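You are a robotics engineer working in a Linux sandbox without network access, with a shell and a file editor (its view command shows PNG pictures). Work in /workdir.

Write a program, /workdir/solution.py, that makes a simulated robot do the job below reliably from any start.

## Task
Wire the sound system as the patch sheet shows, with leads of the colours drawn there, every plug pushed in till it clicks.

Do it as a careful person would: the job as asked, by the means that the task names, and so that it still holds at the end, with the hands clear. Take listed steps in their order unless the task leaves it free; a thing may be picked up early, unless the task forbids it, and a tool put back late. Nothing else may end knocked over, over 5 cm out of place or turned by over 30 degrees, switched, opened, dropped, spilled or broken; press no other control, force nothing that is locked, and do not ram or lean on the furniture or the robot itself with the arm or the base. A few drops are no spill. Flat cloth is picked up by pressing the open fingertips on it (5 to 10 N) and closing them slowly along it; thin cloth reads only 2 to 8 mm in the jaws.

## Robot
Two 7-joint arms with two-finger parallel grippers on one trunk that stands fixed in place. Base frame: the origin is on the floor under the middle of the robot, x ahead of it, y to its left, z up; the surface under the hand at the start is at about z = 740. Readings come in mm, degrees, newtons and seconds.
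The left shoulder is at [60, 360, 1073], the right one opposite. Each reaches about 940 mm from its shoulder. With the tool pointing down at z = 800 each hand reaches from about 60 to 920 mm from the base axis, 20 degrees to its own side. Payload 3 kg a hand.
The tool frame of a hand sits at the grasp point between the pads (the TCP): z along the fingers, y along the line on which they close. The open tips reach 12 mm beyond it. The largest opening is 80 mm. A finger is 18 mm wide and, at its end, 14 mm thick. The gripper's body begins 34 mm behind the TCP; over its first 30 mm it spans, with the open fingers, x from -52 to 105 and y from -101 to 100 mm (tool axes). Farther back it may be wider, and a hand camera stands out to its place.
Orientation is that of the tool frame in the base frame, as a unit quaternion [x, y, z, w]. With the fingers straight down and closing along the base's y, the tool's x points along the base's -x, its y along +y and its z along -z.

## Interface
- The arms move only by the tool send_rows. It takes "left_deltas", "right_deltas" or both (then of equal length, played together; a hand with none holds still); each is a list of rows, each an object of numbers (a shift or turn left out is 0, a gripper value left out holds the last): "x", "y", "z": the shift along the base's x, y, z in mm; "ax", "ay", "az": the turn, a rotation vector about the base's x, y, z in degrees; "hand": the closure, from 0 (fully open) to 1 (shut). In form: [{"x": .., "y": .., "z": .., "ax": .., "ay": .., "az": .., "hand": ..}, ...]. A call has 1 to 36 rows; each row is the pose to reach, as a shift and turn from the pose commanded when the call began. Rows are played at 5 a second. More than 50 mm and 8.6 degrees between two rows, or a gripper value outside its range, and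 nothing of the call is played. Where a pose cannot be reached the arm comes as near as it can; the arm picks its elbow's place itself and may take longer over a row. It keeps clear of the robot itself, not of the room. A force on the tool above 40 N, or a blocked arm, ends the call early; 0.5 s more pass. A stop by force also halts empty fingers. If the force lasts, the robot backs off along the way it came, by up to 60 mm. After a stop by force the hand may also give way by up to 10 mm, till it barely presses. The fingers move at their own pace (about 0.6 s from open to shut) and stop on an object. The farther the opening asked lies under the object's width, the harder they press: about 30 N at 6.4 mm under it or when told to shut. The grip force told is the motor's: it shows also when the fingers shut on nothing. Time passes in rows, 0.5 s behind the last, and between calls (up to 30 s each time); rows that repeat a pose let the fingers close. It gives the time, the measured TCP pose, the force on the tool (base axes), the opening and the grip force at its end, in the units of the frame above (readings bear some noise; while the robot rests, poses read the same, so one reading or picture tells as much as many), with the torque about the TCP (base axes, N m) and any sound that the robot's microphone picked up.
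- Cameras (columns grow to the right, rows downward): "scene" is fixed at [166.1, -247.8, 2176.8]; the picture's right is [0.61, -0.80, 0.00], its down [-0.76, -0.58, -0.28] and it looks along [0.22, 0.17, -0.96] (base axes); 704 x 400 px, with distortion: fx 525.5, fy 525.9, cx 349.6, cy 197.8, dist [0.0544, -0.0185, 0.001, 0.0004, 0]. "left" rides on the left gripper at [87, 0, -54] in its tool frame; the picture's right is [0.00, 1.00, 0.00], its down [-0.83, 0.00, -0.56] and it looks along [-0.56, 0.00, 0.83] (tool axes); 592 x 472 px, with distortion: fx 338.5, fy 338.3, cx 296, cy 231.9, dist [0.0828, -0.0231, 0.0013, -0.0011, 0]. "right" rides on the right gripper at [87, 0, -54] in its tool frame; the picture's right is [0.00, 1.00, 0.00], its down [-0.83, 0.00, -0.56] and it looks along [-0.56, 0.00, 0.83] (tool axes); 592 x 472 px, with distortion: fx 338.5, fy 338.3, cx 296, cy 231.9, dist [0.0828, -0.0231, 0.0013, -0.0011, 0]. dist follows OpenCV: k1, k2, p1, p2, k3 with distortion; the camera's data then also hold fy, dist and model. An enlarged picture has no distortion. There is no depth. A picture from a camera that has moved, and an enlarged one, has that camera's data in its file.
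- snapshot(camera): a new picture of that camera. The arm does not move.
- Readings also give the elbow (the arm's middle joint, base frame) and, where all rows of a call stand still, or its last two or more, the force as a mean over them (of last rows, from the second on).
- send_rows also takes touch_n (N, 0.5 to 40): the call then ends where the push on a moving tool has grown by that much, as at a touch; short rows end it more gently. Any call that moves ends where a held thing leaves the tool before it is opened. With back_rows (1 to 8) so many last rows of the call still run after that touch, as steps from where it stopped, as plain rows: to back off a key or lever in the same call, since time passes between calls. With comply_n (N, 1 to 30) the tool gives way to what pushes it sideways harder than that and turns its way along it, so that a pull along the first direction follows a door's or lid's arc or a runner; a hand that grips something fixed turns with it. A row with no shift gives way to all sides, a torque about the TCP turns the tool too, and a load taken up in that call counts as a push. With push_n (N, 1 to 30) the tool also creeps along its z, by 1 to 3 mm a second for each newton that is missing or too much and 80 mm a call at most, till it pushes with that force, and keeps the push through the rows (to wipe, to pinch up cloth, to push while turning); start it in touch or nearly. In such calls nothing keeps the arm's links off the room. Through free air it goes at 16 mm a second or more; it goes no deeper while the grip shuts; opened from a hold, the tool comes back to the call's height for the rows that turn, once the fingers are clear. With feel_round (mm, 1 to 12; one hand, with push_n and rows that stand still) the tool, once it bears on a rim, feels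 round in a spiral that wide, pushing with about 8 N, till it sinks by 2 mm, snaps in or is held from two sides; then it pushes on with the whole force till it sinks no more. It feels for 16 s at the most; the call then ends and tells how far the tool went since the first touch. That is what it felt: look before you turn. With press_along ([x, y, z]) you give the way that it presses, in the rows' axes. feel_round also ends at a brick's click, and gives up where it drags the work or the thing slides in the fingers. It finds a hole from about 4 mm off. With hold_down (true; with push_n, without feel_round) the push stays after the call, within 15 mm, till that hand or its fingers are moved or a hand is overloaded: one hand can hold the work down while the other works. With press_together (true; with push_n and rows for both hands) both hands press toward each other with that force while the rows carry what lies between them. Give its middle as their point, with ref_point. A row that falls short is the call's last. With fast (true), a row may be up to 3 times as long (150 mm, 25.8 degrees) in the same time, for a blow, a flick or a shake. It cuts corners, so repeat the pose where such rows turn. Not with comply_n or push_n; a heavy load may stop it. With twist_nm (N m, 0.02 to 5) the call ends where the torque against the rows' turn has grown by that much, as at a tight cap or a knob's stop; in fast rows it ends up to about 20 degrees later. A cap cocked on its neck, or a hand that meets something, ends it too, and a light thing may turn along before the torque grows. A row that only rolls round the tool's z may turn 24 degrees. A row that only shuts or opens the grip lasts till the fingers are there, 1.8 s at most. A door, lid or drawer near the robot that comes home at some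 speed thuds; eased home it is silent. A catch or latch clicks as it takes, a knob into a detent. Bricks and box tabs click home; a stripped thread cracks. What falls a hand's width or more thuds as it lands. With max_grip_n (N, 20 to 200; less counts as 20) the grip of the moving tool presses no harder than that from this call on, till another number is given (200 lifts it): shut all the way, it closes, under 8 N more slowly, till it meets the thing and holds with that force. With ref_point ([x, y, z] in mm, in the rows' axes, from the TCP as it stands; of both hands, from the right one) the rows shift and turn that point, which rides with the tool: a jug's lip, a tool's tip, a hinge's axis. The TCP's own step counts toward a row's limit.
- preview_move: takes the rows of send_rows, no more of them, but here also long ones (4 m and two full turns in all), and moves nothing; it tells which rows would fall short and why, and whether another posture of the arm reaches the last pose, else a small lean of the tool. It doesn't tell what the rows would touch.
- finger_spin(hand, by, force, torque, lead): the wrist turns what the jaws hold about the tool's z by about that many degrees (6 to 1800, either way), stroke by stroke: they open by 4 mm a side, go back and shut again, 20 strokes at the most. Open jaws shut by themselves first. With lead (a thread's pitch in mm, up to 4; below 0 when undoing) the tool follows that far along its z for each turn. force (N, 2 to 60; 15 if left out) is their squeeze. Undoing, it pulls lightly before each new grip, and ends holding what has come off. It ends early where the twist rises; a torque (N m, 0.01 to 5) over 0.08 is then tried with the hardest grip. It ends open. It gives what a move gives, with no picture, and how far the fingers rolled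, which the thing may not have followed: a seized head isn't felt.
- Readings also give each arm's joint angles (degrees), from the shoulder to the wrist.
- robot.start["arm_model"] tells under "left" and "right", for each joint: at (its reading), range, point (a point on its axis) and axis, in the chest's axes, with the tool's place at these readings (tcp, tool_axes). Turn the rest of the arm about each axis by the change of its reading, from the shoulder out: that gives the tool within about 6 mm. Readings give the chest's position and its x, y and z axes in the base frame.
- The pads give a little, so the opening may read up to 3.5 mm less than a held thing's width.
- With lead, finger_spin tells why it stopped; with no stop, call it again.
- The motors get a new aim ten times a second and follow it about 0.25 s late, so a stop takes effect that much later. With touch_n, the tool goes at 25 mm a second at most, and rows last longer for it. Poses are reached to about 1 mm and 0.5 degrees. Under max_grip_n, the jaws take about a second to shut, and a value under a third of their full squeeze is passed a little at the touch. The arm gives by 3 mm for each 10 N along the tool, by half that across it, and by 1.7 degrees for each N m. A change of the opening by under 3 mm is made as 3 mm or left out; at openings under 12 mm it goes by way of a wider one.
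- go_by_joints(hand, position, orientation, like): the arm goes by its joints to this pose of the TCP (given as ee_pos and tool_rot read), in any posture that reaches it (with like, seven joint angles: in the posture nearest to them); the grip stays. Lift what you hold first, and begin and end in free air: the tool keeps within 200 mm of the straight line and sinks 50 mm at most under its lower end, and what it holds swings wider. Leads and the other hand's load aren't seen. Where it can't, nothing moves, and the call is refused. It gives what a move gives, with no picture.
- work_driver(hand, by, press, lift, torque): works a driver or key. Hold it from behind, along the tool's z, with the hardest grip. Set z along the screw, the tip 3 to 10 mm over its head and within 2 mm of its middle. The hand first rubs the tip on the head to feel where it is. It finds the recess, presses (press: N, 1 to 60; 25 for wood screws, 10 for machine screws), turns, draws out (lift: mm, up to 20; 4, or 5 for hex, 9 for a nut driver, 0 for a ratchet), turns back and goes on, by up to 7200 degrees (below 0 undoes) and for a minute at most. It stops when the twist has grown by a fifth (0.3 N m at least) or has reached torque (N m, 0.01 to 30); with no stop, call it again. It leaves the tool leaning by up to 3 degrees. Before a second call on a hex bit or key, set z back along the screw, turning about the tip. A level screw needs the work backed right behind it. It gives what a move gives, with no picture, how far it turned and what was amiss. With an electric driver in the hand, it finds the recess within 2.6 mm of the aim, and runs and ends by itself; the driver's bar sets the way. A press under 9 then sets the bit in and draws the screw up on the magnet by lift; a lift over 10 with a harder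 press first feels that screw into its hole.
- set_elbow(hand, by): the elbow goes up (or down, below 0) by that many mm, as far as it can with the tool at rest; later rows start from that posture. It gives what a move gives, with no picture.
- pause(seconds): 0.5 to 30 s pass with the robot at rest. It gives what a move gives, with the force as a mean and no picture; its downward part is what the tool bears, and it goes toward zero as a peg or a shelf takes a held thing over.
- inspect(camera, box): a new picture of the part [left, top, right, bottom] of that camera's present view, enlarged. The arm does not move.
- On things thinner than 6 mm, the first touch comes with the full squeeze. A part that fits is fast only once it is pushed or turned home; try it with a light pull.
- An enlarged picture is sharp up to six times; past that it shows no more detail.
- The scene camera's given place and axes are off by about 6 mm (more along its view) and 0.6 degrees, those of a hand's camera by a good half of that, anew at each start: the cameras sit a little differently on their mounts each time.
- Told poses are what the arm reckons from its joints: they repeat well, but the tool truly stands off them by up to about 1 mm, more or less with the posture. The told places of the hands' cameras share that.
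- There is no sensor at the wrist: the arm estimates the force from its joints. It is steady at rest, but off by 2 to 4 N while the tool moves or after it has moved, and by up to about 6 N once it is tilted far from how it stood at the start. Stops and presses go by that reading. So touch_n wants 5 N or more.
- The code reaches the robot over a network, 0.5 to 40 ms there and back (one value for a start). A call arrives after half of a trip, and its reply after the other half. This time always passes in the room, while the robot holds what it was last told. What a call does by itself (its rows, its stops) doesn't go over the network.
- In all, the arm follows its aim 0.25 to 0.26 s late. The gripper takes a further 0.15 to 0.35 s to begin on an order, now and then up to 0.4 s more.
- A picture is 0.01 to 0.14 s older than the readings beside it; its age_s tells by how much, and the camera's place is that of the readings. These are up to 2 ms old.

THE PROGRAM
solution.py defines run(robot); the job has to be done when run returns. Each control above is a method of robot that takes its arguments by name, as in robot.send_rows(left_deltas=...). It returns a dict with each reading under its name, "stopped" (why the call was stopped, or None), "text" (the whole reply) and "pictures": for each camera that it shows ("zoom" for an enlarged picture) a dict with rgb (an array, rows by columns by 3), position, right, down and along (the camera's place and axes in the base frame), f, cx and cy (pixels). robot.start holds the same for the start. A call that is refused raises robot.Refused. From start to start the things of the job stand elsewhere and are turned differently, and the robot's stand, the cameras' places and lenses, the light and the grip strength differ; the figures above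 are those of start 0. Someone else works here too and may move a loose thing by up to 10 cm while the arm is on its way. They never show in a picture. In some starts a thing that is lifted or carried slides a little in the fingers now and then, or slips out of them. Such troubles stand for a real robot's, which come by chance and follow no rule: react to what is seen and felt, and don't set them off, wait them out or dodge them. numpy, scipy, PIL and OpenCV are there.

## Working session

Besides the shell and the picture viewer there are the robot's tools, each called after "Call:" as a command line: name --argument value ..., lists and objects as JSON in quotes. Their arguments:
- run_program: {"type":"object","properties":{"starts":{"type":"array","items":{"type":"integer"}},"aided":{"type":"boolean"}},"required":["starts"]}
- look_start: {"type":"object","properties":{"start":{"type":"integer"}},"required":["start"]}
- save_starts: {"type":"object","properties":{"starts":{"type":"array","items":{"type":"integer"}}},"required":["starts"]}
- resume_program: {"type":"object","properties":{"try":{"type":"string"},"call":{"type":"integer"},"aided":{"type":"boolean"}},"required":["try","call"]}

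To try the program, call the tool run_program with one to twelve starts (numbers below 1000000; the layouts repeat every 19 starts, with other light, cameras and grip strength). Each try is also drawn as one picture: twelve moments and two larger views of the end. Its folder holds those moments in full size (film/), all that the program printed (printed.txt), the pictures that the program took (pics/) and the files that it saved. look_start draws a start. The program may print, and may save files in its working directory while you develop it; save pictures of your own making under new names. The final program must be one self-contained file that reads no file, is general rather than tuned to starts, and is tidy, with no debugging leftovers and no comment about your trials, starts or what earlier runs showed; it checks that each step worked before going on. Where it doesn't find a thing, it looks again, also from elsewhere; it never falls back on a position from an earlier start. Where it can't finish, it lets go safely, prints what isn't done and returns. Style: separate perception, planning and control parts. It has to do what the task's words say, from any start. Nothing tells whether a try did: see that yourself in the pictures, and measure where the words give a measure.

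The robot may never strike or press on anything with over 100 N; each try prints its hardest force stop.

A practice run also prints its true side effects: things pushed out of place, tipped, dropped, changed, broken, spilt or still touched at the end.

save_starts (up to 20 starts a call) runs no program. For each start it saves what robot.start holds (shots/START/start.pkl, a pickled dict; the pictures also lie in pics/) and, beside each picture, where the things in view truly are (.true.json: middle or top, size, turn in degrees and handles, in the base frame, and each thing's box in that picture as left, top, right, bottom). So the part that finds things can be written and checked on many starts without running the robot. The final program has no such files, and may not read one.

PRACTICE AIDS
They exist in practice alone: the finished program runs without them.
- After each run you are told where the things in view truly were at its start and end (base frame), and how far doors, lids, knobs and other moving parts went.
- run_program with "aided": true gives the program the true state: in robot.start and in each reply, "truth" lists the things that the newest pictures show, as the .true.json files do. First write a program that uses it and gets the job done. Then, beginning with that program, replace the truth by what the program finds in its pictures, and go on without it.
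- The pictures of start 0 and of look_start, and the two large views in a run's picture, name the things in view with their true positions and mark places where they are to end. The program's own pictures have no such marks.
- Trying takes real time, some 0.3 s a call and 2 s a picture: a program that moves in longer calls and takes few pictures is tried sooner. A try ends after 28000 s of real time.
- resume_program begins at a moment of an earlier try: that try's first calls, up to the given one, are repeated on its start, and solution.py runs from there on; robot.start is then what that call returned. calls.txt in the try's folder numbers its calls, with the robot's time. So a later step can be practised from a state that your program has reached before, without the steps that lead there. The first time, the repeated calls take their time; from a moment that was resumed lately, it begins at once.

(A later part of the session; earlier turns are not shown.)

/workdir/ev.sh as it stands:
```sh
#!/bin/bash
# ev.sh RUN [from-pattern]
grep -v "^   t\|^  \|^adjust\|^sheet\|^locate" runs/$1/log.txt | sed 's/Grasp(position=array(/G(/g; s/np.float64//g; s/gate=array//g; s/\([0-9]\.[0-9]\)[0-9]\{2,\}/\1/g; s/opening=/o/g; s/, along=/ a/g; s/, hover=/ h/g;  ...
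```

Call:
run_program --starts '[19,21,22,23,25,26,28,29,31,32,34,36]' --aided true

```text
start 19: the program ran to its end; ended at 970 s after 495 calls; force stops 0; side effects: none; picture: runs/043_start19/film.png
truly, at the start (base frame, mm): jack lead middle [399.0, 239.0, 745.0]; jack plug middle [544.0, 281.0, 748.0], turned -86.0 degrees; jack plug middle [530.0, 214.0, 748.0], turned -82.0 degrees; jack lead middle [378.0, 160.0, 745.0]; jack plug middle [510.0, 167.0, 748.0], turned -104.0 degrees; jack plug middle [517.0, 103.0, 748.0], turned -102.0 degrees; jack lead middle [444.0, -85.0, 743.0]; jack plug middle [554.0, 11.0, 748.0], turned -61.0 degrees; jack plug middle [580.0, -52.0, 748.0], turned -64.0 degrees; jack lead middle [419.0, -157.0, 746.0]; jack plug middle [553.0, -116.0, 748.0], turned -88.0 degrees; jack plug middle [562.0, -182.0, 748.0], turned -87.0 degrees; jack lead middle [350.0, -220.0, 745.0]; jack plug middle [492.0, -235.0, 748.0], turned -106.0 degrees; jack plug middle [469.0, -298.0, 748.0], turned -111.0 degrees; jack lead middle [428.0, -460.0, 743.0]
truly, at the end (base frame, mm): jack lead middle [499.0, 188.0, 764.0]; jack plug middle [634.0, 250.0, 786.0], turned -90.0 degrees; jack plug middle [634.0, 127.0, 786.0], turned -90.0 degrees; jack lead middle [499.0, 142.0, 766.0]; jack plug middle [634.0, 205.0, 787.0], turned -90.0 degrees; jack plug middle [634.0, 82.0, 786.0], turned -90.0 degrees; jack lead middle [528.0, -83.0, 764.0]; jack plug middle [634.0, -8.0, 786.0], turned -90.0 degrees; jack plug middle [633.0, -219.0, 786.0], turned -91.0 degrees; jack lead middle [534.0, -78.0, 765.0]; jack plug middle [634.0, 37.0, 786.0], turned -89.0 degrees; jack plug middle [634.0, -174.0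, 786.0], turned -91.0 degrees; jack lead middle [536.0, -212.0, 770.0]; jack plug middle [634.0, -53.0, 786.0], turned -90.0 degrees; jack plug middle [633.0, -390.0, 786.0], turned -91.0 degrees; jack lead middle [534.0, -265.0, 772.0]
All leads are wired.
SUMMARY {'STEP': 16, 'SCAN': 16, 'FETCH': 1, 'MISSED': 0, 'PUSH': 15, 'snap': 12, 'RESEAT': 1, 'SNAG': 0, 'TRACK': 0, 'pop': 0, 'thud': 0} real 1811

start 21: the program ran to its end; ended at 1016 s after 506 calls; force stops 0; side effects: none; picture: runs/043_start21/film.png
truly, at the start (base frame, mm): jack lead middle [429.0, 434.0, 745.0]; jack plug middle [572.0, 467.0, 748.0], turned -89.0 degrees; jack plug middle [562.0, 404.0, 748.0], turned -87.0 degrees; jack lead middle [472.0, 352.0, 745.0]; jack plug middle [611.0, 357.0, 748.0], turned -104.0 degrees; jack plug middle [603.0, 288.0, 748.0], turned -101.0 degrees; jack lead middle [467.0, 226.0, 743.0]; jack plug middle [608.0, 204.0, 748.0], turned -113.0 degrees; jack plug middle [581.0, 141.0, 748.0], turned -113.0 degrees; jack lead middle [471.0, 58.0, 743.0]; jack plug middle [610.0, 28.0, 748.0], turned -116.0 degrees; jack plug middle [580.0, -33.0, 748.0], turned -116.0 degrees; jack lead middle [422.0, -118.0, 743.0]; jack plug middle [560.0, -82.0, 748.0], turned -89.0 degrees; jack plug middle [561.0, -150.0, 748.0], turned -89.0 degrees; jack lead middle [438.0, -303.0, 743.0]
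truly, at the end (base frame, mm): jack lead middle [549.0, 330.0, 767.0]; jack plug middle [684.0, 400.0, 786.0], turned -90.0 degrees; jack plug middle [684.0, 278.0, 786.0], turned -90.0 degrees; jack lead middle [560.0, 270.0, 766.0]; jack plug middle [684.0, 232.0, 786.0], turned -90.0 degrees; jack lead middle [558.0, 28.0, 764.0]; jack plug middle [684.0, 142.0, 786.0], turned -90.0 degrees; jack plug middle [684.0, -69.0, 786.0], turned -91.0 degrees; jack lead middle [557.0, 82.0, 762.0]; jack plug middle [684.0, 187.0, 786.0], turned -90.0 degrees; jack plug middle [684.0, -24.0, 786.0], turned -91.0 degrees; jack lead middle [594.0, -71.0, 780.0]; jack plug middle [684.0, -240.0, 786.0], turned -90.0 degrees; jack plug middle [684.0, 97.0, 786.0], turned -89.0 degrees; jack lead middle [584.0, -115.0, 772.0]; jack plug middle [684.0, 52.0, 787.0], turned -90.0 degrees
All leads are wired.
SUMMARY {'STEP': 16, 'SCAN': 16, 'FETCH': 3, 'MISSED': 0, 'PUSH': 13, 'snap': 12, 'RESEAT': 2, 'SNAG': 0, 'TRACK': 0, 'pop': 0, 'thud': 0} real 1772

start 22: the program ran to its end; ended at 1169 s after 578 calls; force stops 0; side effects: none; picture: runs/043_start22/film.png
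truly, at the start (base frame, mm): jack lead middle [383.0, 365.0, 743.0]; jack plug middle [522.0, 392.0, 748.0], turned -93.0 degrees; jack plug middle [519.0, 324.0, 748.0], turned -93.0 degrees; jack lead middle [351.0, 130.0, 744.0]; jack plug middle [455.0, 226.0, 748.0], turned -61.0 degrees; jack plug middle [489.0, 167.0, 748.0], turned -61.0 degrees; jack lead middle [336.0, 86.0, 744.0]; jack plug middle [476.0, 117.0, 748.0], turned -87.0 degrees; jack plug middle [472.0, 49.0, 748.0], turned -92.0 degrees; jack lead middle [303.0, -105.0, 743.0]; jack plug middle [422.0, -27.0, 748.0], turned -70.0 degrees; jack plug middle [445.0, -91.0, 748.0], turned -70.0 degrees; jack lead middle [385.0, -191.0, 743.0]; jack plug middle [524.0, -161.0, 748.0], turned -92.0 degrees; jack plug middle [522.0, -229.0, 748.0], turned -92.0 degrees; jack lead middle [373.0, -309.0, 743.0]
truly, at the end (base frame, mm): jack lead middle [449.0, 239.0, 765.0]; jack plug middle [584.0, 300.0, 786.0], turned -90.0 degrees; jack plug middle [584.0, 178.0, 786.0], turned -90.0 degrees; jack lead middle [449.0, 191.0, 764.0]; jack plug middle [584.0, 255.0, 786.0], turned -90.0 degrees; jack plug middle [584.0, 133.0, 786.0], turned -90.0 degrees; jack lead middle [457.0, -61.0, 762.0]; jack plug middle [584.0, 43.0, 786.0], turned -90.0 degrees; jack plug middle [584.0, -169.0, 786.0], turned -90.0 degrees; jack lead middle [516.0, -58.0, 769.0]; jack plug middle [584.0, -124.0, 786.0], turned -90.0 degrees; jack plug middle [584.0, 87.0, 786.0], turned -89.0 degrees; jack lead middle [475.0, -174.0, 772.0]; jack plug middle [584.0, -3.0, 786.0], turned -89.0 degrees; jack plug middle [565.0, -340.0, 787.0], turned -92.0 degrees; jack lead middle [475.0, -213.0, 770.0]
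All leads are wired.
SUMMARY {'STEP': 19, 'SCAN': 22, 'FETCH': 5, 'MISSED': 0, 'PUSH': 14, 'snap': 12, 'RESEAT': 1, 'SNAG': 1, 'TRACK': 1, 'pop': 0, 'thud': 1} real 2159

start 23: the program ran to its end; ended at 1114 s after 569 calls; force stops 1, the hardest at 40 N; side effects: none; picture: runs/043_start23/film.png
truly, at the start (base frame, mm): jack lead middle [389.0, 439.0, 743.0]; jack plug middle [531.0, 428.0, 748.0], turned -108.0 degrees; jack plug middle [510.0, 363.0, 748.0], turned -108.0 degrees; jack lead middle [358.0, 330.0, 743.0]; jack plug middle [491.0, 279.0, 748.0], turned -125.0 degrees; jack plug middle [452.0, 223.0, 748.0], turned -125.0 degrees; jack lead middle [337.0, 137.0, 745.0]; jack plug middle [477.0, 134.0, 748.0], turned -104.0 degrees; jack plug middle [465.0, 70.0, 748.0], turned -107.0 degrees; jack lead middle [396.0, 46.0, 743.0]; jack plug middle [529.0, -2.0, 748.0], turned -124.0 degrees; jack plug middle [494.0, -59.0, 748.0], turned -125.0 degrees; jack lead middle [339.0, -203.0, 745.0]; jack plug middle [452.0, -132.0, 748.0], turned -76.0 degrees; jack plug middle [492.0, -206.0, 748.0], turned -82.0 degrees; jack lead middle [315.0, -233.0, 744.0]
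truly, at the end (base frame, mm): jack lead middle [449.0, 287.0, 766.0]; jack plug middle [584.0, 350.0, 787.0], turned -90.0 degrees; jack plug middle [584.0, 228.0, 786.0], turned -90.0 degrees; jack lead middle [449.0, 245.0, 764.0]; jack plug middle [584.0, 305.0, 786.0], turned -90.0 degrees; jack plug middle [584.0, 183.0, 786.0], turned -90.0 degrees; jack lead middle [456.0, 30.0, 765.0]; jack plug middle [584.0, 137.0, 786.0], turned -90.0 degrees; jack plug middle [584.0, -75.0, 786.0], turned -90.0 degrees; jack lead middle [457.0, -13.0, 763.0]; jack plug middle [584.0, 92.0, 786.0], turned -90.0 degrees; jack plug middle [584.0, -120.0, 786.0], turned -90.0 degrees; jack lead middle [448.0, 31.0, 766.0]; jack plug middle [584.0, 48.0, 786.0], turned -90.0 degrees; jack plug middle [584.0, 3.0, 787.0], turned -90.0 degrees; jack lead middle [448.0, -313.0, 764.0]
All leads are wired.
SUMMARY {'STEP': 20, 'SCAN': 28, 'FETCH': 4, 'MISSED': 0, 'PUSH': 16, 'snap': 12, 'RESEAT': 1, 'SNAG': 0, 'TRACK': 0, 'pop': 0, 'thud': 0} real 1874

start 25: the program ran to its end; ended at 1121 s after 570 calls; force stops 0; side effects: none; picture: runs/043_start25/film.png
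truly, at the start (base frame, mm): jack lead middle [284.0, 192.0, 743.0]; jack plug middle [424.0, 217.0, 748.0], turned -94.0 degrees; jack plug middle [420.0, 149.0, 748.0], turned -94.0 degrees; jack lead middle [393.0, 94.0, 743.0]; jack plug middle [530.0, 135.0, 748.0], turned -84.0 degrees; jack plug middle [533.0, 74.0, 748.0], turned -85.0 degrees; jack lead middle [365.0, 30.0, 745.0]; jack plug middle [511.0, 7.0, 748.0], turned -105.0 degrees; jack plug middle [477.0, -44.0, 748.0], turned -108.0 degrees; jack lead middle [329.0, -99.0, 743.0]; jack plug middle [472.0, -102.0, 748.0], turned -105.0 degrees; jack plug middle [454.0, -167.0, 748.0], turned -105.0 degrees; jack lead middle [332.0, -258.0, 743.0]; jack plug middle [474.0, -243.0, 748.0], turned -98.0 degrees; jack plug middle [464.0, -310.0, 748.0], turned -98.0 degrees; jack plug middle [505.0, -369.0, 748.0], turned -100.0 degrees
truly, at the end (base frame, mm): jack lead middle [448.0, 145.0, 764.0]; jack plug middle [583.0, 206.0, 786.0], turned -88.0 degrees; jack plug middle [584.0, 82.0, 786.0], turned -90.0 degrees; jack lead middle [450.0, 172.0, 762.0]; jack plug middle [581.0, 251.0, 786.0], turned -88.0 degrees; jack plug middle [584.0, 127.0, 786.0], turned -90.0 degrees; jack lead middle [457.0, -102.0, 764.0]; jack plug middle [584.0, -8.0, 786.0], turned -90.0 degrees; jack plug middle [583.0, -219.0, 786.0], turned -91.0 degrees; jack lead middle [458.0, -80.0, 764.0]; jack plug middle [584.0, 37.0, 786.0], turned -90.0 degrees; jack plug middle [584.0, -174.0, 786.0], turned -90.0 degrees; jack lead middle [484.0, -222.0, 774.0]; jack plug middle [584.0, -53.0, 786.0], turned -90.0 degrees; jack plug middle [583.0, -390.0, 787.0], turned -90.0 degrees; jack lead middle [484.0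, -267.0, 772.0]
All leads are wired.
SUMMARY {'STEP': 18, 'SCAN': 29, 'FETCH': 4, 'MISSED': 0, 'PUSH': 14, 'snap': 12, 'RESEAT': 2, 'SNAG': 1, 'TRACK': 4, 'pop': 0, 'thud': 0} real 1904

start 26: the program ran to its end; ended at 761 s after 379 calls; force stops 0; side effects: none; picture: runs/043_start26/film.png
truly, at the start (base frame, mm): jack lead middle [327.0, 319.0, 743.0]; jack plug middle [469.0, 306.0, 748.0], turned -109.0 degrees; jack plug middle [447.0, 242.0, 748.0], turned -109.0 degrees; jack lead middle [348.0, 88.0, 745.0]; jack plug middle [467.0, 170.0, 748.0], turned -66.0 degrees; jack plug middle [484.0, 113.0, 748.0], turned -66.0 degrees; jack lead middle [375.0, 18.0, 745.0]; jack plug middle [514.0, 52.0, 748.0], turned -86.0 degrees; jack plug middle [513.0, -4.0, 748.0], turned -88.0 degrees; jack lead middle [377.0, -118.0, 743.0]; jack plug middle [517.0, -91.0, 748.0], turned -93.0 degrees; jack plug middle [514.0, -159.0, 748.0], turned -93.0 degrees; jack lead middle [304.0, -318.0, 743.0]; jack plug middle [418.0, -232.0, 748.0], turned -67.0 degrees; jack plug middle [445.0, -294.0, 748.0], turned -67.0 degrees; jack lead middle [339.0, -418.0, 743.0]
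truly, at the end (base frame, mm): jack lead middle [449.0, 190.0, 765.0]; jack plug middle [584.0, 250.0, 786.0], turned -90.0 degrees; jack plug middle [584.0, 128.0, 786.0], turned -90.0 degrees; jack lead middle [449.0, 140.0, 764.0]; jack plug middle [584.0, 205.0, 786.0], turned -90.0 degrees; jack plug middle [584.0, 83.0, 786.0], turned -90.0 degrees; jack lead middle [457.0, -107.0, 764.0]; jack plug middle [584.0, -7.0, 786.0], turned -90.0 degrees; jack plug middle [584.0, -219.0, 786.0], turned -90.0 degrees; jack lead middle [460.0, -80.0, 764.0]; jack plug middle [584.0, 38.0, 786.0], turned -90.0 degrees; jack plug middle [584.0, -174.0, 786.0], turned -90.0 degrees; jack lead middle [510.0, -222.0, 785.0]; jack plug middle [584.0, -390.0, 786.0], turned -91.0 degrees; jack plug middle [584.0, -53.0, 787.0], turned -89.0 degrees; jack lead middle [485.0, -267.0, 773.0]
All leads are wired.
SUMMARY {'STEP': 12, 'SCAN': 12, 'FETCH': 0, 'MISSED': 0, 'PUSH': 12, 'snap': 12, 'RESEAT': 0, 'SNAG': 0, 'TRACK': 0, 'pop': 0, 'thud': 0} real 1436

start 28: the program ran to its end; ended at 1037 s after 526 calls; force stops 0; side effects: none; picture: runs/043_start28/film.png
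truly, at the start (base frame, mm): jack lead middle [483.0, 349.0, 743.0]; jack plug middle [621.0, 384.0, 748.0], turned -89.0 degrees; jack plug middle [622.0, 316.0, 748.0], turned -89.0 degrees; jack lead middle [478.0, 151.0, 743.0]; jack plug middle [604.0, 216.0, 748.0], turned -77.0 degrees; jack plug middle [621.0, 149.0, 748.0], turned -78.0 degrees; jack lead middle [458.0, 95.0, 746.0]; jack plug middle [605.0, 90.0, 748.0], turned -99.0 degrees; jack plug middle [578.0, 31.0, 748.0], turned -103.0 degrees; jack lead middle [462.0, -29.0, 743.0]; jack plug middle [604.0, -37.0, 748.0], turned -107.0 degrees; jack plug middle [584.0, -102.0, 748.0], turned -107.0 degrees; jack lead middle [455.0, -268.0, 745.0]; jack plug middle [593.0, -212.0, 748.0], turned -79.0 degrees; jack plug middle [589.0, -278.0, 748.0], turned -79.0 degrees; jack lead middle [441.0, -348.0, 745.0]
truly, at the end (base frame, mm): jack lead middle [549.0, 240.0, 765.0]; jack plug middle [683.0, 307.0, 786.0], turned -89.0 degrees; jack plug middle [684.0, 178.0, 786.0], turned -90.0 degrees; jack lead middle [549.0, 196.0, 764.0]; jack plug middle [684.0, 262.0, 786.0], turned -90.0 degrees; jack plug middle [684.0, 133.0, 786.0], turned -90.0 degrees; jack lead middle [556.0, -17.0, 765.0]; jack plug middle [684.0, 88.0, 786.0], turned -90.0 degrees; jack plug middle [684.0, -124.0, 786.0], turned -90.0 degrees; jack lead middle [557.0, -64.0, 763.0]; jack plug middle [684.0, 43.0, 786.0], turned -90.0 degrees; jack plug middle [684.0, -169.0, 786.0], turned -90.0 degrees; jack lead middle [585.0, -175.0, 776.0]; jack plug middle [684.0, -3.0, 786.0], turned -89.0 degrees; jack plug middle [684.0, -340.0, 786.0], turned -90.0 degrees; jack lead middle [585.0, -212.0, 772.0]
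All leads are wired.
SUMMARY {'STEP': 18, 'SCAN': 22, 'FETCH': 4, 'MISSED': 0, 'PUSH': 14, 'snap': 12, 'RESEAT': 1, 'SNAG': 0, 'TRACK': 1, 'pop': 0, 'thud': 0} real 1743

start 29: the program ran to its end; ended at 1095 s after 554 calls; force stops 0; side effects: none; picture: runs/043_start29/film.png
truly, at the start (base frame, mm): jack lead middle [292.0, 435.0, 743.0]; jack plug middle [424.0, 490.0, 748.0], turned -81.0 degrees; jack plug middle [434.0, 423.0, 748.0], turned -81.0 degrees; jack lead middle [344.0, 298.0, 743.0]; jack plug middle [478.0, 350.0, 748.0], turned -82.0 degrees; jack plug middle [484.0, 287.0, 748.0], turned -81.0 degrees; jack lead middle [364.0, 210.0, 743.0]; jack plug middle [502.0, 240.0, 748.0], turned -91.0 degrees; jack plug middle [503.0, 176.0, 748.0], turned -92.0 degrees; jack lead middle [355.0, 104.0, 743.0]; jack plug middle [495.0, 76.0, 748.0], turned -115.0 degrees; jack plug middle [466.0, 14.0, 748.0], turned -115.0 degrees; jack lead middle [359.0, -69.0, 745.0]; jack plug middle [506.0, -49.0, 748.0], turned -95.0 degrees; jack plug middle [488.0, -114.0, 748.0], turned -94.0 degrees; jack lead middle [320.0, -147.0, 745.0]
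truly, at the end (base frame, mm): jack lead middle [463.0, 349.0, 767.0]; jack plug middle [584.0, 283.0, 786.0], turned -90.0 degrees; jack lead middle [449.0, 393.0, 764.0]; jack plug middle [584.0, 328.0, 786.0], turned -90.0 degrees; jack lead middle [457.0, 98.0, 765.0]; jack plug middle [584.0, 192.0, 786.0], turned -90.0 degrees; jack plug middle [583.0, -19.0, 786.0], turned -91.0 degrees; jack lead middle [458.0, 120.0, 764.0]; jack plug middle [584.0, 237.0, 786.0], turned -90.0 degrees; jack plug middle [584.0, 26.0, 786.0], turned -90.0 degrees; jack lead middle [485.0, -26.0, 774.0]; jack plug middle [584.0, 147.0, 786.0], turned -89.0 degrees; jack plug middle [583.0, -190.0, 786.0], turned -90.0 degrees; jack lead middle [485.0, -63.0, 772.0]; jack plug middle [584.0, 102.0, 786.0], turned -90.0 degrees; jack plug middle [584.0, -236.0, 786.0], turned -90.0 degrees
All leads are wired.
SUMMARY {'STEP': 16, 'SCAN': 20, 'FETCH': 1, 'MISSED': 0, 'PUSH': 15, 'snap': 12, 'RESEAT': 3, 'SNAG': 0, 'TRACK': 1, 'pop': 0, 'thud': 0} real 1977

start 31: the program ran to its end; ended at 919 s after 469 calls; force stops 0; side effects: none; picture: runs/043_start31/film.png
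truly, at the start (base frame, mm): jack lead middle [383.0, 409.0, 743.0]; jack plug middle [525.0, 407.0, 748.0], turned -105.0 degrees; jack plug middle [508.0, 341.0, 748.0], turned -105.0 degrees; jack lead middle [337.0, 174.0, 743.0]; jack plug middle [478.0, 195.0, 748.0], turned -95.0 degrees; jack plug middle [472.0, 128.0, 748.0], turned -95.0 degrees; jack lead middle [348.0, 40.0, 743.0]; jack plug middle [487.0, 68.0, 748.0], turned -93.0 degrees; jack plug middle [484.0, 0.0, 748.0], turned -93.0 degrees; jack lead middle [346.0, -139.0, 743.0]; jack plug middle [474.0, -77.0, 748.0], turned -78.0 degrees; jack plug middle [488.0, -144.0, 748.0], turned -78.0 degrees; jack lead middle [363.0, -307.0, 743.0]; jack plug middle [466.0, -208.0, 748.0], turned -59.0 degrees; jack plug middle [500.0, -268.0, 748.0], turned -60.0 degrees; jack lead middle [308.0, -384.0, 745.0]
truly, at the end (base frame, mm): jack lead middle [450.0, 237.0, 764.0]; jack plug middle [584.0, 300.0, 786.0], turned -90.0 degrees; jack plug middle [584.0, 178.0, 786.0], turned -90.0 degrees; jack lead middle [449.0, 192.0, 765.0]; jack plug middle [584.0, 255.0, 786.0], turned -90.0 degrees; jack plug middle [584.0, 133.0, 786.0], turned -90.0 degrees; jack lead middle [457.0, -17.0, 763.0]; jack plug middle [584.0, 88.0, 786.0], turned -90.0 degrees; jack plug middle [584.0, -125.0, 786.0], turned -90.0 degrees; jack lead middle [457.0, -64.0, 764.0]; jack plug middle [584.0, 43.0, 786.0], turned -90.0 degrees; jack plug middle [584.0, -169.0, 786.0], turned -90.0 degrees; jack lead middle [484.0, -172.0, 772.0]; jack plug middle [584.0, -3.0, 786.0], turned -90.0 degrees; jack plug middle [584.0, -340.0, 786.0], turned -90.0 degrees; jack lead middle [484.0, -215.0, 773.0]
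All leads are wired.
SUMMARY {'STEP': 15, 'SCAN': 15, 'FETCH': 2, 'MISSED': 0, 'PUSH': 13, 'snap': 12, 'RESEAT': 1, 'SNAG': 0, 'TRACK': 0, 'pop': 0, 'thud': 1} real 1587

start 32: the program ran to its end; ended at 1032 s after 509 calls; force stops 0; side effects: none; picture: runs/043_start32/film.png
truly, at the start (base frame, mm): jack lead middle [477.0, 344.0, 743.0]; jack plug middle [617.0, 371.0, 748.0], turned -93.0 degrees; jack plug middle [613.0, 303.0, 748.0], turned -93.0 degrees; jack lead middle [440.0, 168.0, 743.0]; jack plug middle [571.0, 224.0, 748.0], turned -81.0 degrees; jack plug middle [582.0, 157.0, 748.0], turned -81.0 degrees; jack lead middle [444.0, -29.0, 745.0]; jack plug middle [548.0, 69.0, 748.0], turned -60.0 degrees; jack plug middle [582.0, 8.0, 748.0], turned -62.0 degrees; jack lead middle [427.0, -23.0, 746.0]; jack plug middle [571.0, -69.0, 748.0], turned -119.0 degrees; jack plug middle [520.0, -120.0, 748.0], turned -121.0 degrees; jack lead middle [455.0, -232.0, 743.0]; jack plug middle [586.0, -179.0, 748.0], turned -82.0 degrees; jack plug middle [598.0, -246.0, 748.0], turned -82.0 degrees; jack lead middle [359.0, -248.0, 744.0]
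truly, at the end (base frame, mm): jack lead middle [549.0, 241.0, 765.0]; jack plug middle [684.0, 300.0, 786.0], turned -90.0 degrees; jack plug middle [684.0, 178.0, 786.0], turned -90.0 degrees; jack lead middle [549.0, 190.0, 764.0]; jack plug middle [684.0, 255.0, 786.0], turned -90.0 degrees; jack plug middle [684.0, 133.0, 786.0], turned -90.0 degrees; jack lead middle [557.0, -61.0, 761.0]; jack plug middle [684.0, 42.0, 786.0], turned -90.0 degrees; jack plug middle [683.0, -169.0, 786.0], turned -91.0 degrees; jack lead middle [556.0, -13.0, 765.0]; jack plug middle [684.0, 87.0, 786.0], turned -90.0 degrees; jack plug middle [684.0, -124.0, 786.0], turned -90.0 degrees; jack lead middle [584.0, -176.0, 772.0]; jack plug middle [684.0, -3.0, 786.0], turned -89.0 degrees; jack plug middle [674.0, -348.0, 786.0], turned -88.0 degrees; jack lead middle [595.0, -221.0, 778.0]
All leads are wired.
SUMMARY {'STEP': 16, 'SCAN': 16, 'FETCH': 3, 'MISSED': 0, 'PUSH': 13, 'snap': 12, 'RESEAT': 2, 'SNAG': 0, 'TRACK': 0, 'pop': 0, 'thud': 0} real 1819

start 34: the program ran to its end; ended at 1070 s after 539 calls; force stops 0; side effects: none; picture: runs/043_start34/film.png
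truly, at the start (base frame, mm): jack lead middle [433.0, 254.0, 745.0]; jack plug middle [565.0, 307.0, 748.0], turned -80.0 degrees; jack plug middle [574.0, 239.0, 748.0], turned -81.0 degrees; jack lead middle [393.0, 187.0, 745.0]; jack plug middle [534.0, 184.0, 748.0], turned -106.0 degrees; jack plug middle [519.0, 115.0, 748.0], turned -106.0 degrees; jack lead middle [399.0, 43.0, 743.0]; jack plug middle [541.0, 37.0, 748.0], turned -106.0 degrees; jack plug middle [522.0, -28.0, 748.0], turned -106.0 degrees; jack lead middle [418.0, -119.0, 743.0]; jack plug middle [560.0, -123.0, 748.0], turned -105.0 degrees; jack plug middle [542.0, -188.0, 748.0], turned -105.0 degrees; jack lead middle [393.0, -238.0, 746.0]; jack plug middle [523.0, -226.0, 750.0], turned 103.0 degrees; jack plug middle [517.0, -297.0, 748.0], turned 60.0 degrees; jack lead middle [390.0, -364.0, 743.0]
truly, at the end (base frame, mm): jack lead middle [499.0, 185.0, 766.0]; jack plug middle [634.0, 250.0, 786.0], turned -90.0 degrees; jack plug middle [634.0, 128.0, 786.0], turned -90.0 degrees; jack lead middle [508.0, 123.0, 765.0]; jack plug middle [634.0, 205.0, 786.0], turned -90.0 degrees; jack plug middle [633.0, 83.0, 786.0], turned -90.0 degrees; jack lead middle [506.0, -68.0, 765.0]; jack plug middle [634.0, 38.0, 786.0], turned -90.0 degrees; jack plug middle [634.0, -175.0, 786.0], turned -90.0 degrees; jack lead middle [507.0, -114.0, 763.0]; jack plug middle [634.0, -8.0, 786.0], turned -90.0 degrees; jack plug middle [634.0, -220.0, 786.0], turned -90.0 degrees; jack lead middle [533.0, -226.0, 777.0]; jack plug middle [620.0, -400.0, 786.0], turned 93.0 degrees; jack plug middle [634.0, -53.0, 786.0], turned 91.0 degrees; jack lead middle [533.0, -271.0, 777.0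]
All leads are wired.
SUMMARY {'STEP': 17, 'SCAN': 17, 'FETCH': 4, 'MISSED': 0, 'PUSH': 13, 'snap': 12, 'RESEAT': 3, 'SNAG': 0, 'TRACK': 0, 'pop': 0, 'thud': 0} real 1815

start 36: the program ran to its end; ended at 1004 s after 507 calls; force stops 0; side effects: none; picture: runs/043_start36/film.png
truly, at the start (base frame, mm): jack lead middle [489.0, 390.0, 746.0]; jack plug middle [589.0, 488.0, 748.0], turned -62.0 degrees; jack plug middle [632.0, 426.0, 748.0], turned -62.0 degrees; jack lead middle [430.0, 376.0, 744.0]; jack plug middle [564.0, 329.0, 748.0], turned -125.0 degrees; jack plug middle [527.0, 272.0, 748.0], turned -119.0 degrees; jack lead middle [492.0, 158.0, 743.0]; jack plug middle [625.0, 209.0, 748.0], turned -83.0 degrees; jack plug middle [633.0, 142.0, 748.0], turned -83.0 degrees; jack lead middle [418.0, 37.0, 743.0]; jack plug middle [552.0, 88.0, 748.0], turned -83.0 degrees; jack plug middle [560.0, 21.0, 748.0], turned -83.0 degrees; jack lead middle [480.0, -111.0, 745.0]; jack plug middle [616.0, -46.0, 748.0], turned -76.0 degrees; jack plug middle [613.0, -113.0, 748.0], turned -74.0 degrees; jack lead middle [460.0, -202.0, 745.0]
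truly, at the end (base frame, mm): jack lead middle [549.0, 389.0, 764.0]; jack plug middle [684.0, 450.0, 786.0], turned -90.0 degrees; jack plug middle [684.0, 327.0, 786.0], turned -90.0 degrees; jack lead middle [549.0, 342.0, 766.0]; jack plug middle [684.0, 405.0, 787.0], turned -90.0 degrees; jack plug middle [684.0, 282.0, 786.0], turned -90.0 degrees; jack lead middle [557.0, 98.0, 765.0]; jack plug middle [684.0, 192.0, 786.0], turned -90.0 degrees; jack plug middle [684.0, -20.0, 786.0], turned -90.0 degrees; jack lead middle [558.0, 120.0, 765.0]; jack plug middle [684.0, 237.0, 786.0], turned -90.0 degrees; jack plug middle [684.0, 25.0, 786.0], turned -90.0 degrees; jack lead middle [584.0, -22.0, 772.0]; jack plug middle [684.0, 147.0, 786.0], turned -89.0 degrees; jack plug middle [683.0, -190.0, 786.0], turned -90.0 degrees; jack lead middle [584.0, -66.0, 774.0]
All leads are wired.
SUMMARY {'STEP': 16, 'SCAN': 22, 'FETCH': 3, 'MISSED': 0, 'PUSH': 13, 'snap': 12, 'RESEAT': 1, 'SNAG': 0, 'TRACK': 0, 'pop': 0, 'thud': 0} real 1716
```

```bash
cd /workdir; ./ev.sh 043_start23 250 | sed -n '/^SCAN [0-9]* 2 /,$p' | grep -v "^CLOSE\|^HELD" | head -90
```

```text
SCAN 37 2 [] [(446, -261, -23, 1.74), (482, -207, 8, 1.74), (415, -319, -22, 1.73), (443, -135, 13, 1.72)] -> [([0, 3], 11.0, 400), ([1, 2], 5.0, 412)] 0.4
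SCAN 38 2 [] [(482, -206, 7, 1.75), (442, -133, 13, 1.73), (413, -317, -23, 1.67), (445, -259, -22, 1.6)] -> [([0, 2], 4.8, 416), ([3, 1], 10.4, 396)] 1.7
SCAN 39 2 [] [(441, -134, 16, 1.72), (446, -260, -21, 1.71), (415, -318, -23, 1.64), (481, -207, 11, 1.42)] -> [([1, 0], 10.2, 400), ([2, 3], 5.3, 412)] 1.0
SCAN 40 2 [] [(482, -206, 7, 1.73), (444, -259, -27, 1.73), (413, -317, -27, 1.71), (442, -133, 14, 1.68)] -> [([2, 0], 4.5, 416), ([1, 3], 10.3, 400)] 2.2
SCAN 41 2 [] [(441, -133, 17, 1.75), (481, -206, 11, 1.67)] -> [([0, -1], 25.0, 416), ([1, -1], 25.0, 416)] -40.0
STEP 2 (1, 4) left [ 442. -133.  746.] 14 0.44 stuck 0
GRASP 0 True [ 1.2 -0.7  0. ] -1 1.7 0 G([ 441.64, -134.41,  754.5 ] y13.1 t12, o28 a-2 h0.0, ([0., 0., 0.]))
SEEN [-2.5  0.6  0.8  1. ] 3.21 False
PUSH (1, 4) True True [ 3.3 -0.7 -0.7] [-0.01 -0.31  0.24]
SCAN 44 2 [(1, 4)] [(594, 69, 0, 1.0), (415, -317, -49, 1.77), (497, -226, -38, 1.76), (464, -217, -55, 1.66)] -> [([0, 2], 4.9, 444), ([1, 3], 2.7, 420)] 7.4
STEP 2 (3, 1) right [ 497. -226.  746.] -38 0.64 stuck 0
GRASP 105 True [-0.6  1.8  0. ] -2 1.68 28 G([ 497.99, -225.15,  754.5 ] y-12.0 t12, o35 a2 h0.0, ([0., 0., 0.]))
FETCH (G([ 528.63, -250.86,  754.2 ] y-15.0 t4.0, o22.0 a42.0 h0.0, ([0., 0., 0.])), 'to', array([ 489., -171.,  757.]), 'lift', 50, 'cost', 36, 'turn', 0, array([ 434., -126.]))
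SCAN 46 2 [(1, 4)] [(594, 69, 0, 1.0), (392, -199, -82, 1.79), (349, -239, -68, 1.76), (453, -164, -37, 1.73)] -> [([3, 0], 4.6, 440), ([1, 2], 2.8, 420)] 0.2
SCAN 47 2 [(1, 4)] [(599, 81, 0, 1.0), (453, -163, -40, 1.71), (350, -238, -68, 1.7), (392, -198, -81, 1.69)] -> [([3, 0], 9.5, 448), ([1, 2], 2.8, 416)] 0.2
SCAN 48 2 [(1, 4)] [(599, 57, 0, 1.0), (392, -201, -82, 1.76), (454, -164, -38, 1.74), (351, -240, -69, 1.73)] -> [([0, 1], 4.5, 448), ([2, 3], 3.1, 420)] 0.3
SCAN 49 2 [(1, 4)] [(596, 97, 0, 1.0), (452, -162, -41, 1.74), (392, -195, -78, 1.58), (349, -235, -65, 1.57)] -> [([0, 1], 30.0, 399), ([2, 3], 30.0, 875)] 0.0
SCAN 50 2 [(1, 4)] [(596, 40, 0, 1.0), (455, -164, -38, 1.6), (392, -199, -79, 1.3)] -> [([2, 0], 3.2, 440), ([1, -1], 25.0, 460)] -30.0
STEP 2 (3, 1) right [ 392. -201.  746.] -82 1.07 stuck 1
GRASP 0 True [0.7 3.5 0. ] 0 1.59 7 G([ 392.69, -195.51,  754.5 ] y-75.0 t12, o28 a-2 h0.0, ([0., 0., 0.]))
FAULT slide 4.0 -1.8 -2.0
SEEN [ 1.8  0.  -1.  -2.5] 3.3 ('CORRECTED', (14.5), (-4.1), (7.7))
PUSH (3, 1) True True [-4.9  0.1  3.1] [0.   0.02 1.  ]
UNWIND right [64.2, -13.6, -42.6, 127.7, 0.9, 85.5, 23.9] 869.6 [ 432.  -202.5 1069.1]
SCAN 53 2 [] [(319, -313, -107, 1.75), (479, -192, -53, 1.39)] -> [([1, 0], 24.1, 256)] 6.8
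STEP 2 (3, 2) right [ 319. -313.  746.] -107 1.16 stuck 0
GRASP inf True [1.6 1.7 0. ] 2 1.65 None None
FETCH (G([ 331.58, -274.49,  753.6 ] y-108.4 t4.0, o14.0 a-37.0 h0.0, ([0., 0., 0.])), 'to', array([ 412., -294.,  780.]), 'lift', 50, 'cost', 27, 'turn', 90, array([ 421., -298.]))
SCAN 55 2 [] [(428, -358, -73, 1.79), (470, -194, -50, 1.55)] -> [([1, 0], 25.1, 256)] 9.0
STEP 2 (3, 2) right [ 428. -358.  746.] -73 0.8 stuck 1
GRASP 0 True [0.1 1.3 0. ] 0 1.67 0 G([ 427.96, -354.77,  754.5 ] y-73.1 t12, o28 a-2 h0.0, ([0., 0., 0.]))
SEEN [-1.   0.   1.1 -0.5] 3.39 False
PUSH (3, 2) True True [-0.1 -0.7 -0.8] [-0.   -0.33  0.6 ]
SCAN 58 2 [(3, 2)] [(593, -341, 0, 1.0), (419, -229, -76, 1.69)] -> [([0, 1], 30.0, 1180)] 6.7
STEP 2 (1, 5) left [ 419. -229.  746.] -76 0.72 stuck 0
GRASP 27 True [ 1.9 -0.6  0. ] 0 1.7 -7 G([ 421.16, -231.71,  754.5 ] y-83.0 t12, o23 a2 h18.0, ([-29.78,  -3.66,   0.  ]))
FETCH None
SCAN 60 2 [(3, 2)] [(593, -341, 0, 1.0), (419, -229, -75, 1.66)] -> [([0, 1], 30.0, 969)] 6.2
STEP 2 (1, 5) left [ 419. -229.  746.] -75 0.72 stuck 1
GRASP 27 True [ 1.2 -0.2  0. ] -1 1.67 -7 G([ 420.78, -231.36,  754.5 ] y-83.0 t12, o23 a2 h18.0, ([-29.78,  -3.66,   0.  ]))
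FETCH None
SEATS {(1, 4): [2.0, -1.0], (3, 1): [-1.0, -0.0], (3, 2): [-0.5, -1.0]}
SCAN 64 2 [(3, 2)] [(595, -341, 0, 1.0), (419, -229, -75, 1.68)] -> [([0, 1], 30.0, 971)] 6.6
STEP 2 (1, 5) left [ 419. -229.  746.] -75 0.72 stuck 2
GRASP 28 True [ 1.6 -0.5  0. ] -1 1.69 -7 G([ 421.1 , -231.44,  754.5 ] y-83.0 t12, o23 a2 h18.0, ([-29.78,  -3.66,   0.  ]))
SEEN [ 1.   0.4  1.6 -1.5] 2.88 False
PUSH (1, 5) True True [-3.   0.   0.1] [-0.01 -0.29  0.27]
SEATS {(0, 2): [0.5, -1.0], (0, 1): [0.2, -0.0], (1, 1): [0.2, -0.5], (1, 0): [0.5, -0.0], (1, 3): [0.7, -0.5], (1, 2): [1.2, -1.5], (1, 4): [1.5, -1.0], (1, 5): [1.0, -1.5], (2, 1): [-0.5, -1.0], (2, 0): [-1.5, 0.0], (3, 1): [-0.2, 0.0], (3, 2): [-0
All leads are wired.
SUMMARY {'STEP': 20, 'SCAN': 28, 'FETCH': 4, 'MISSED': 0, 'PUSH': 16, 'snap': 12, 'RESEAT': 1, 'SNAG': 0, 'TRACK': 0, 'pop': 0, 'thud': 0} real 1874
```

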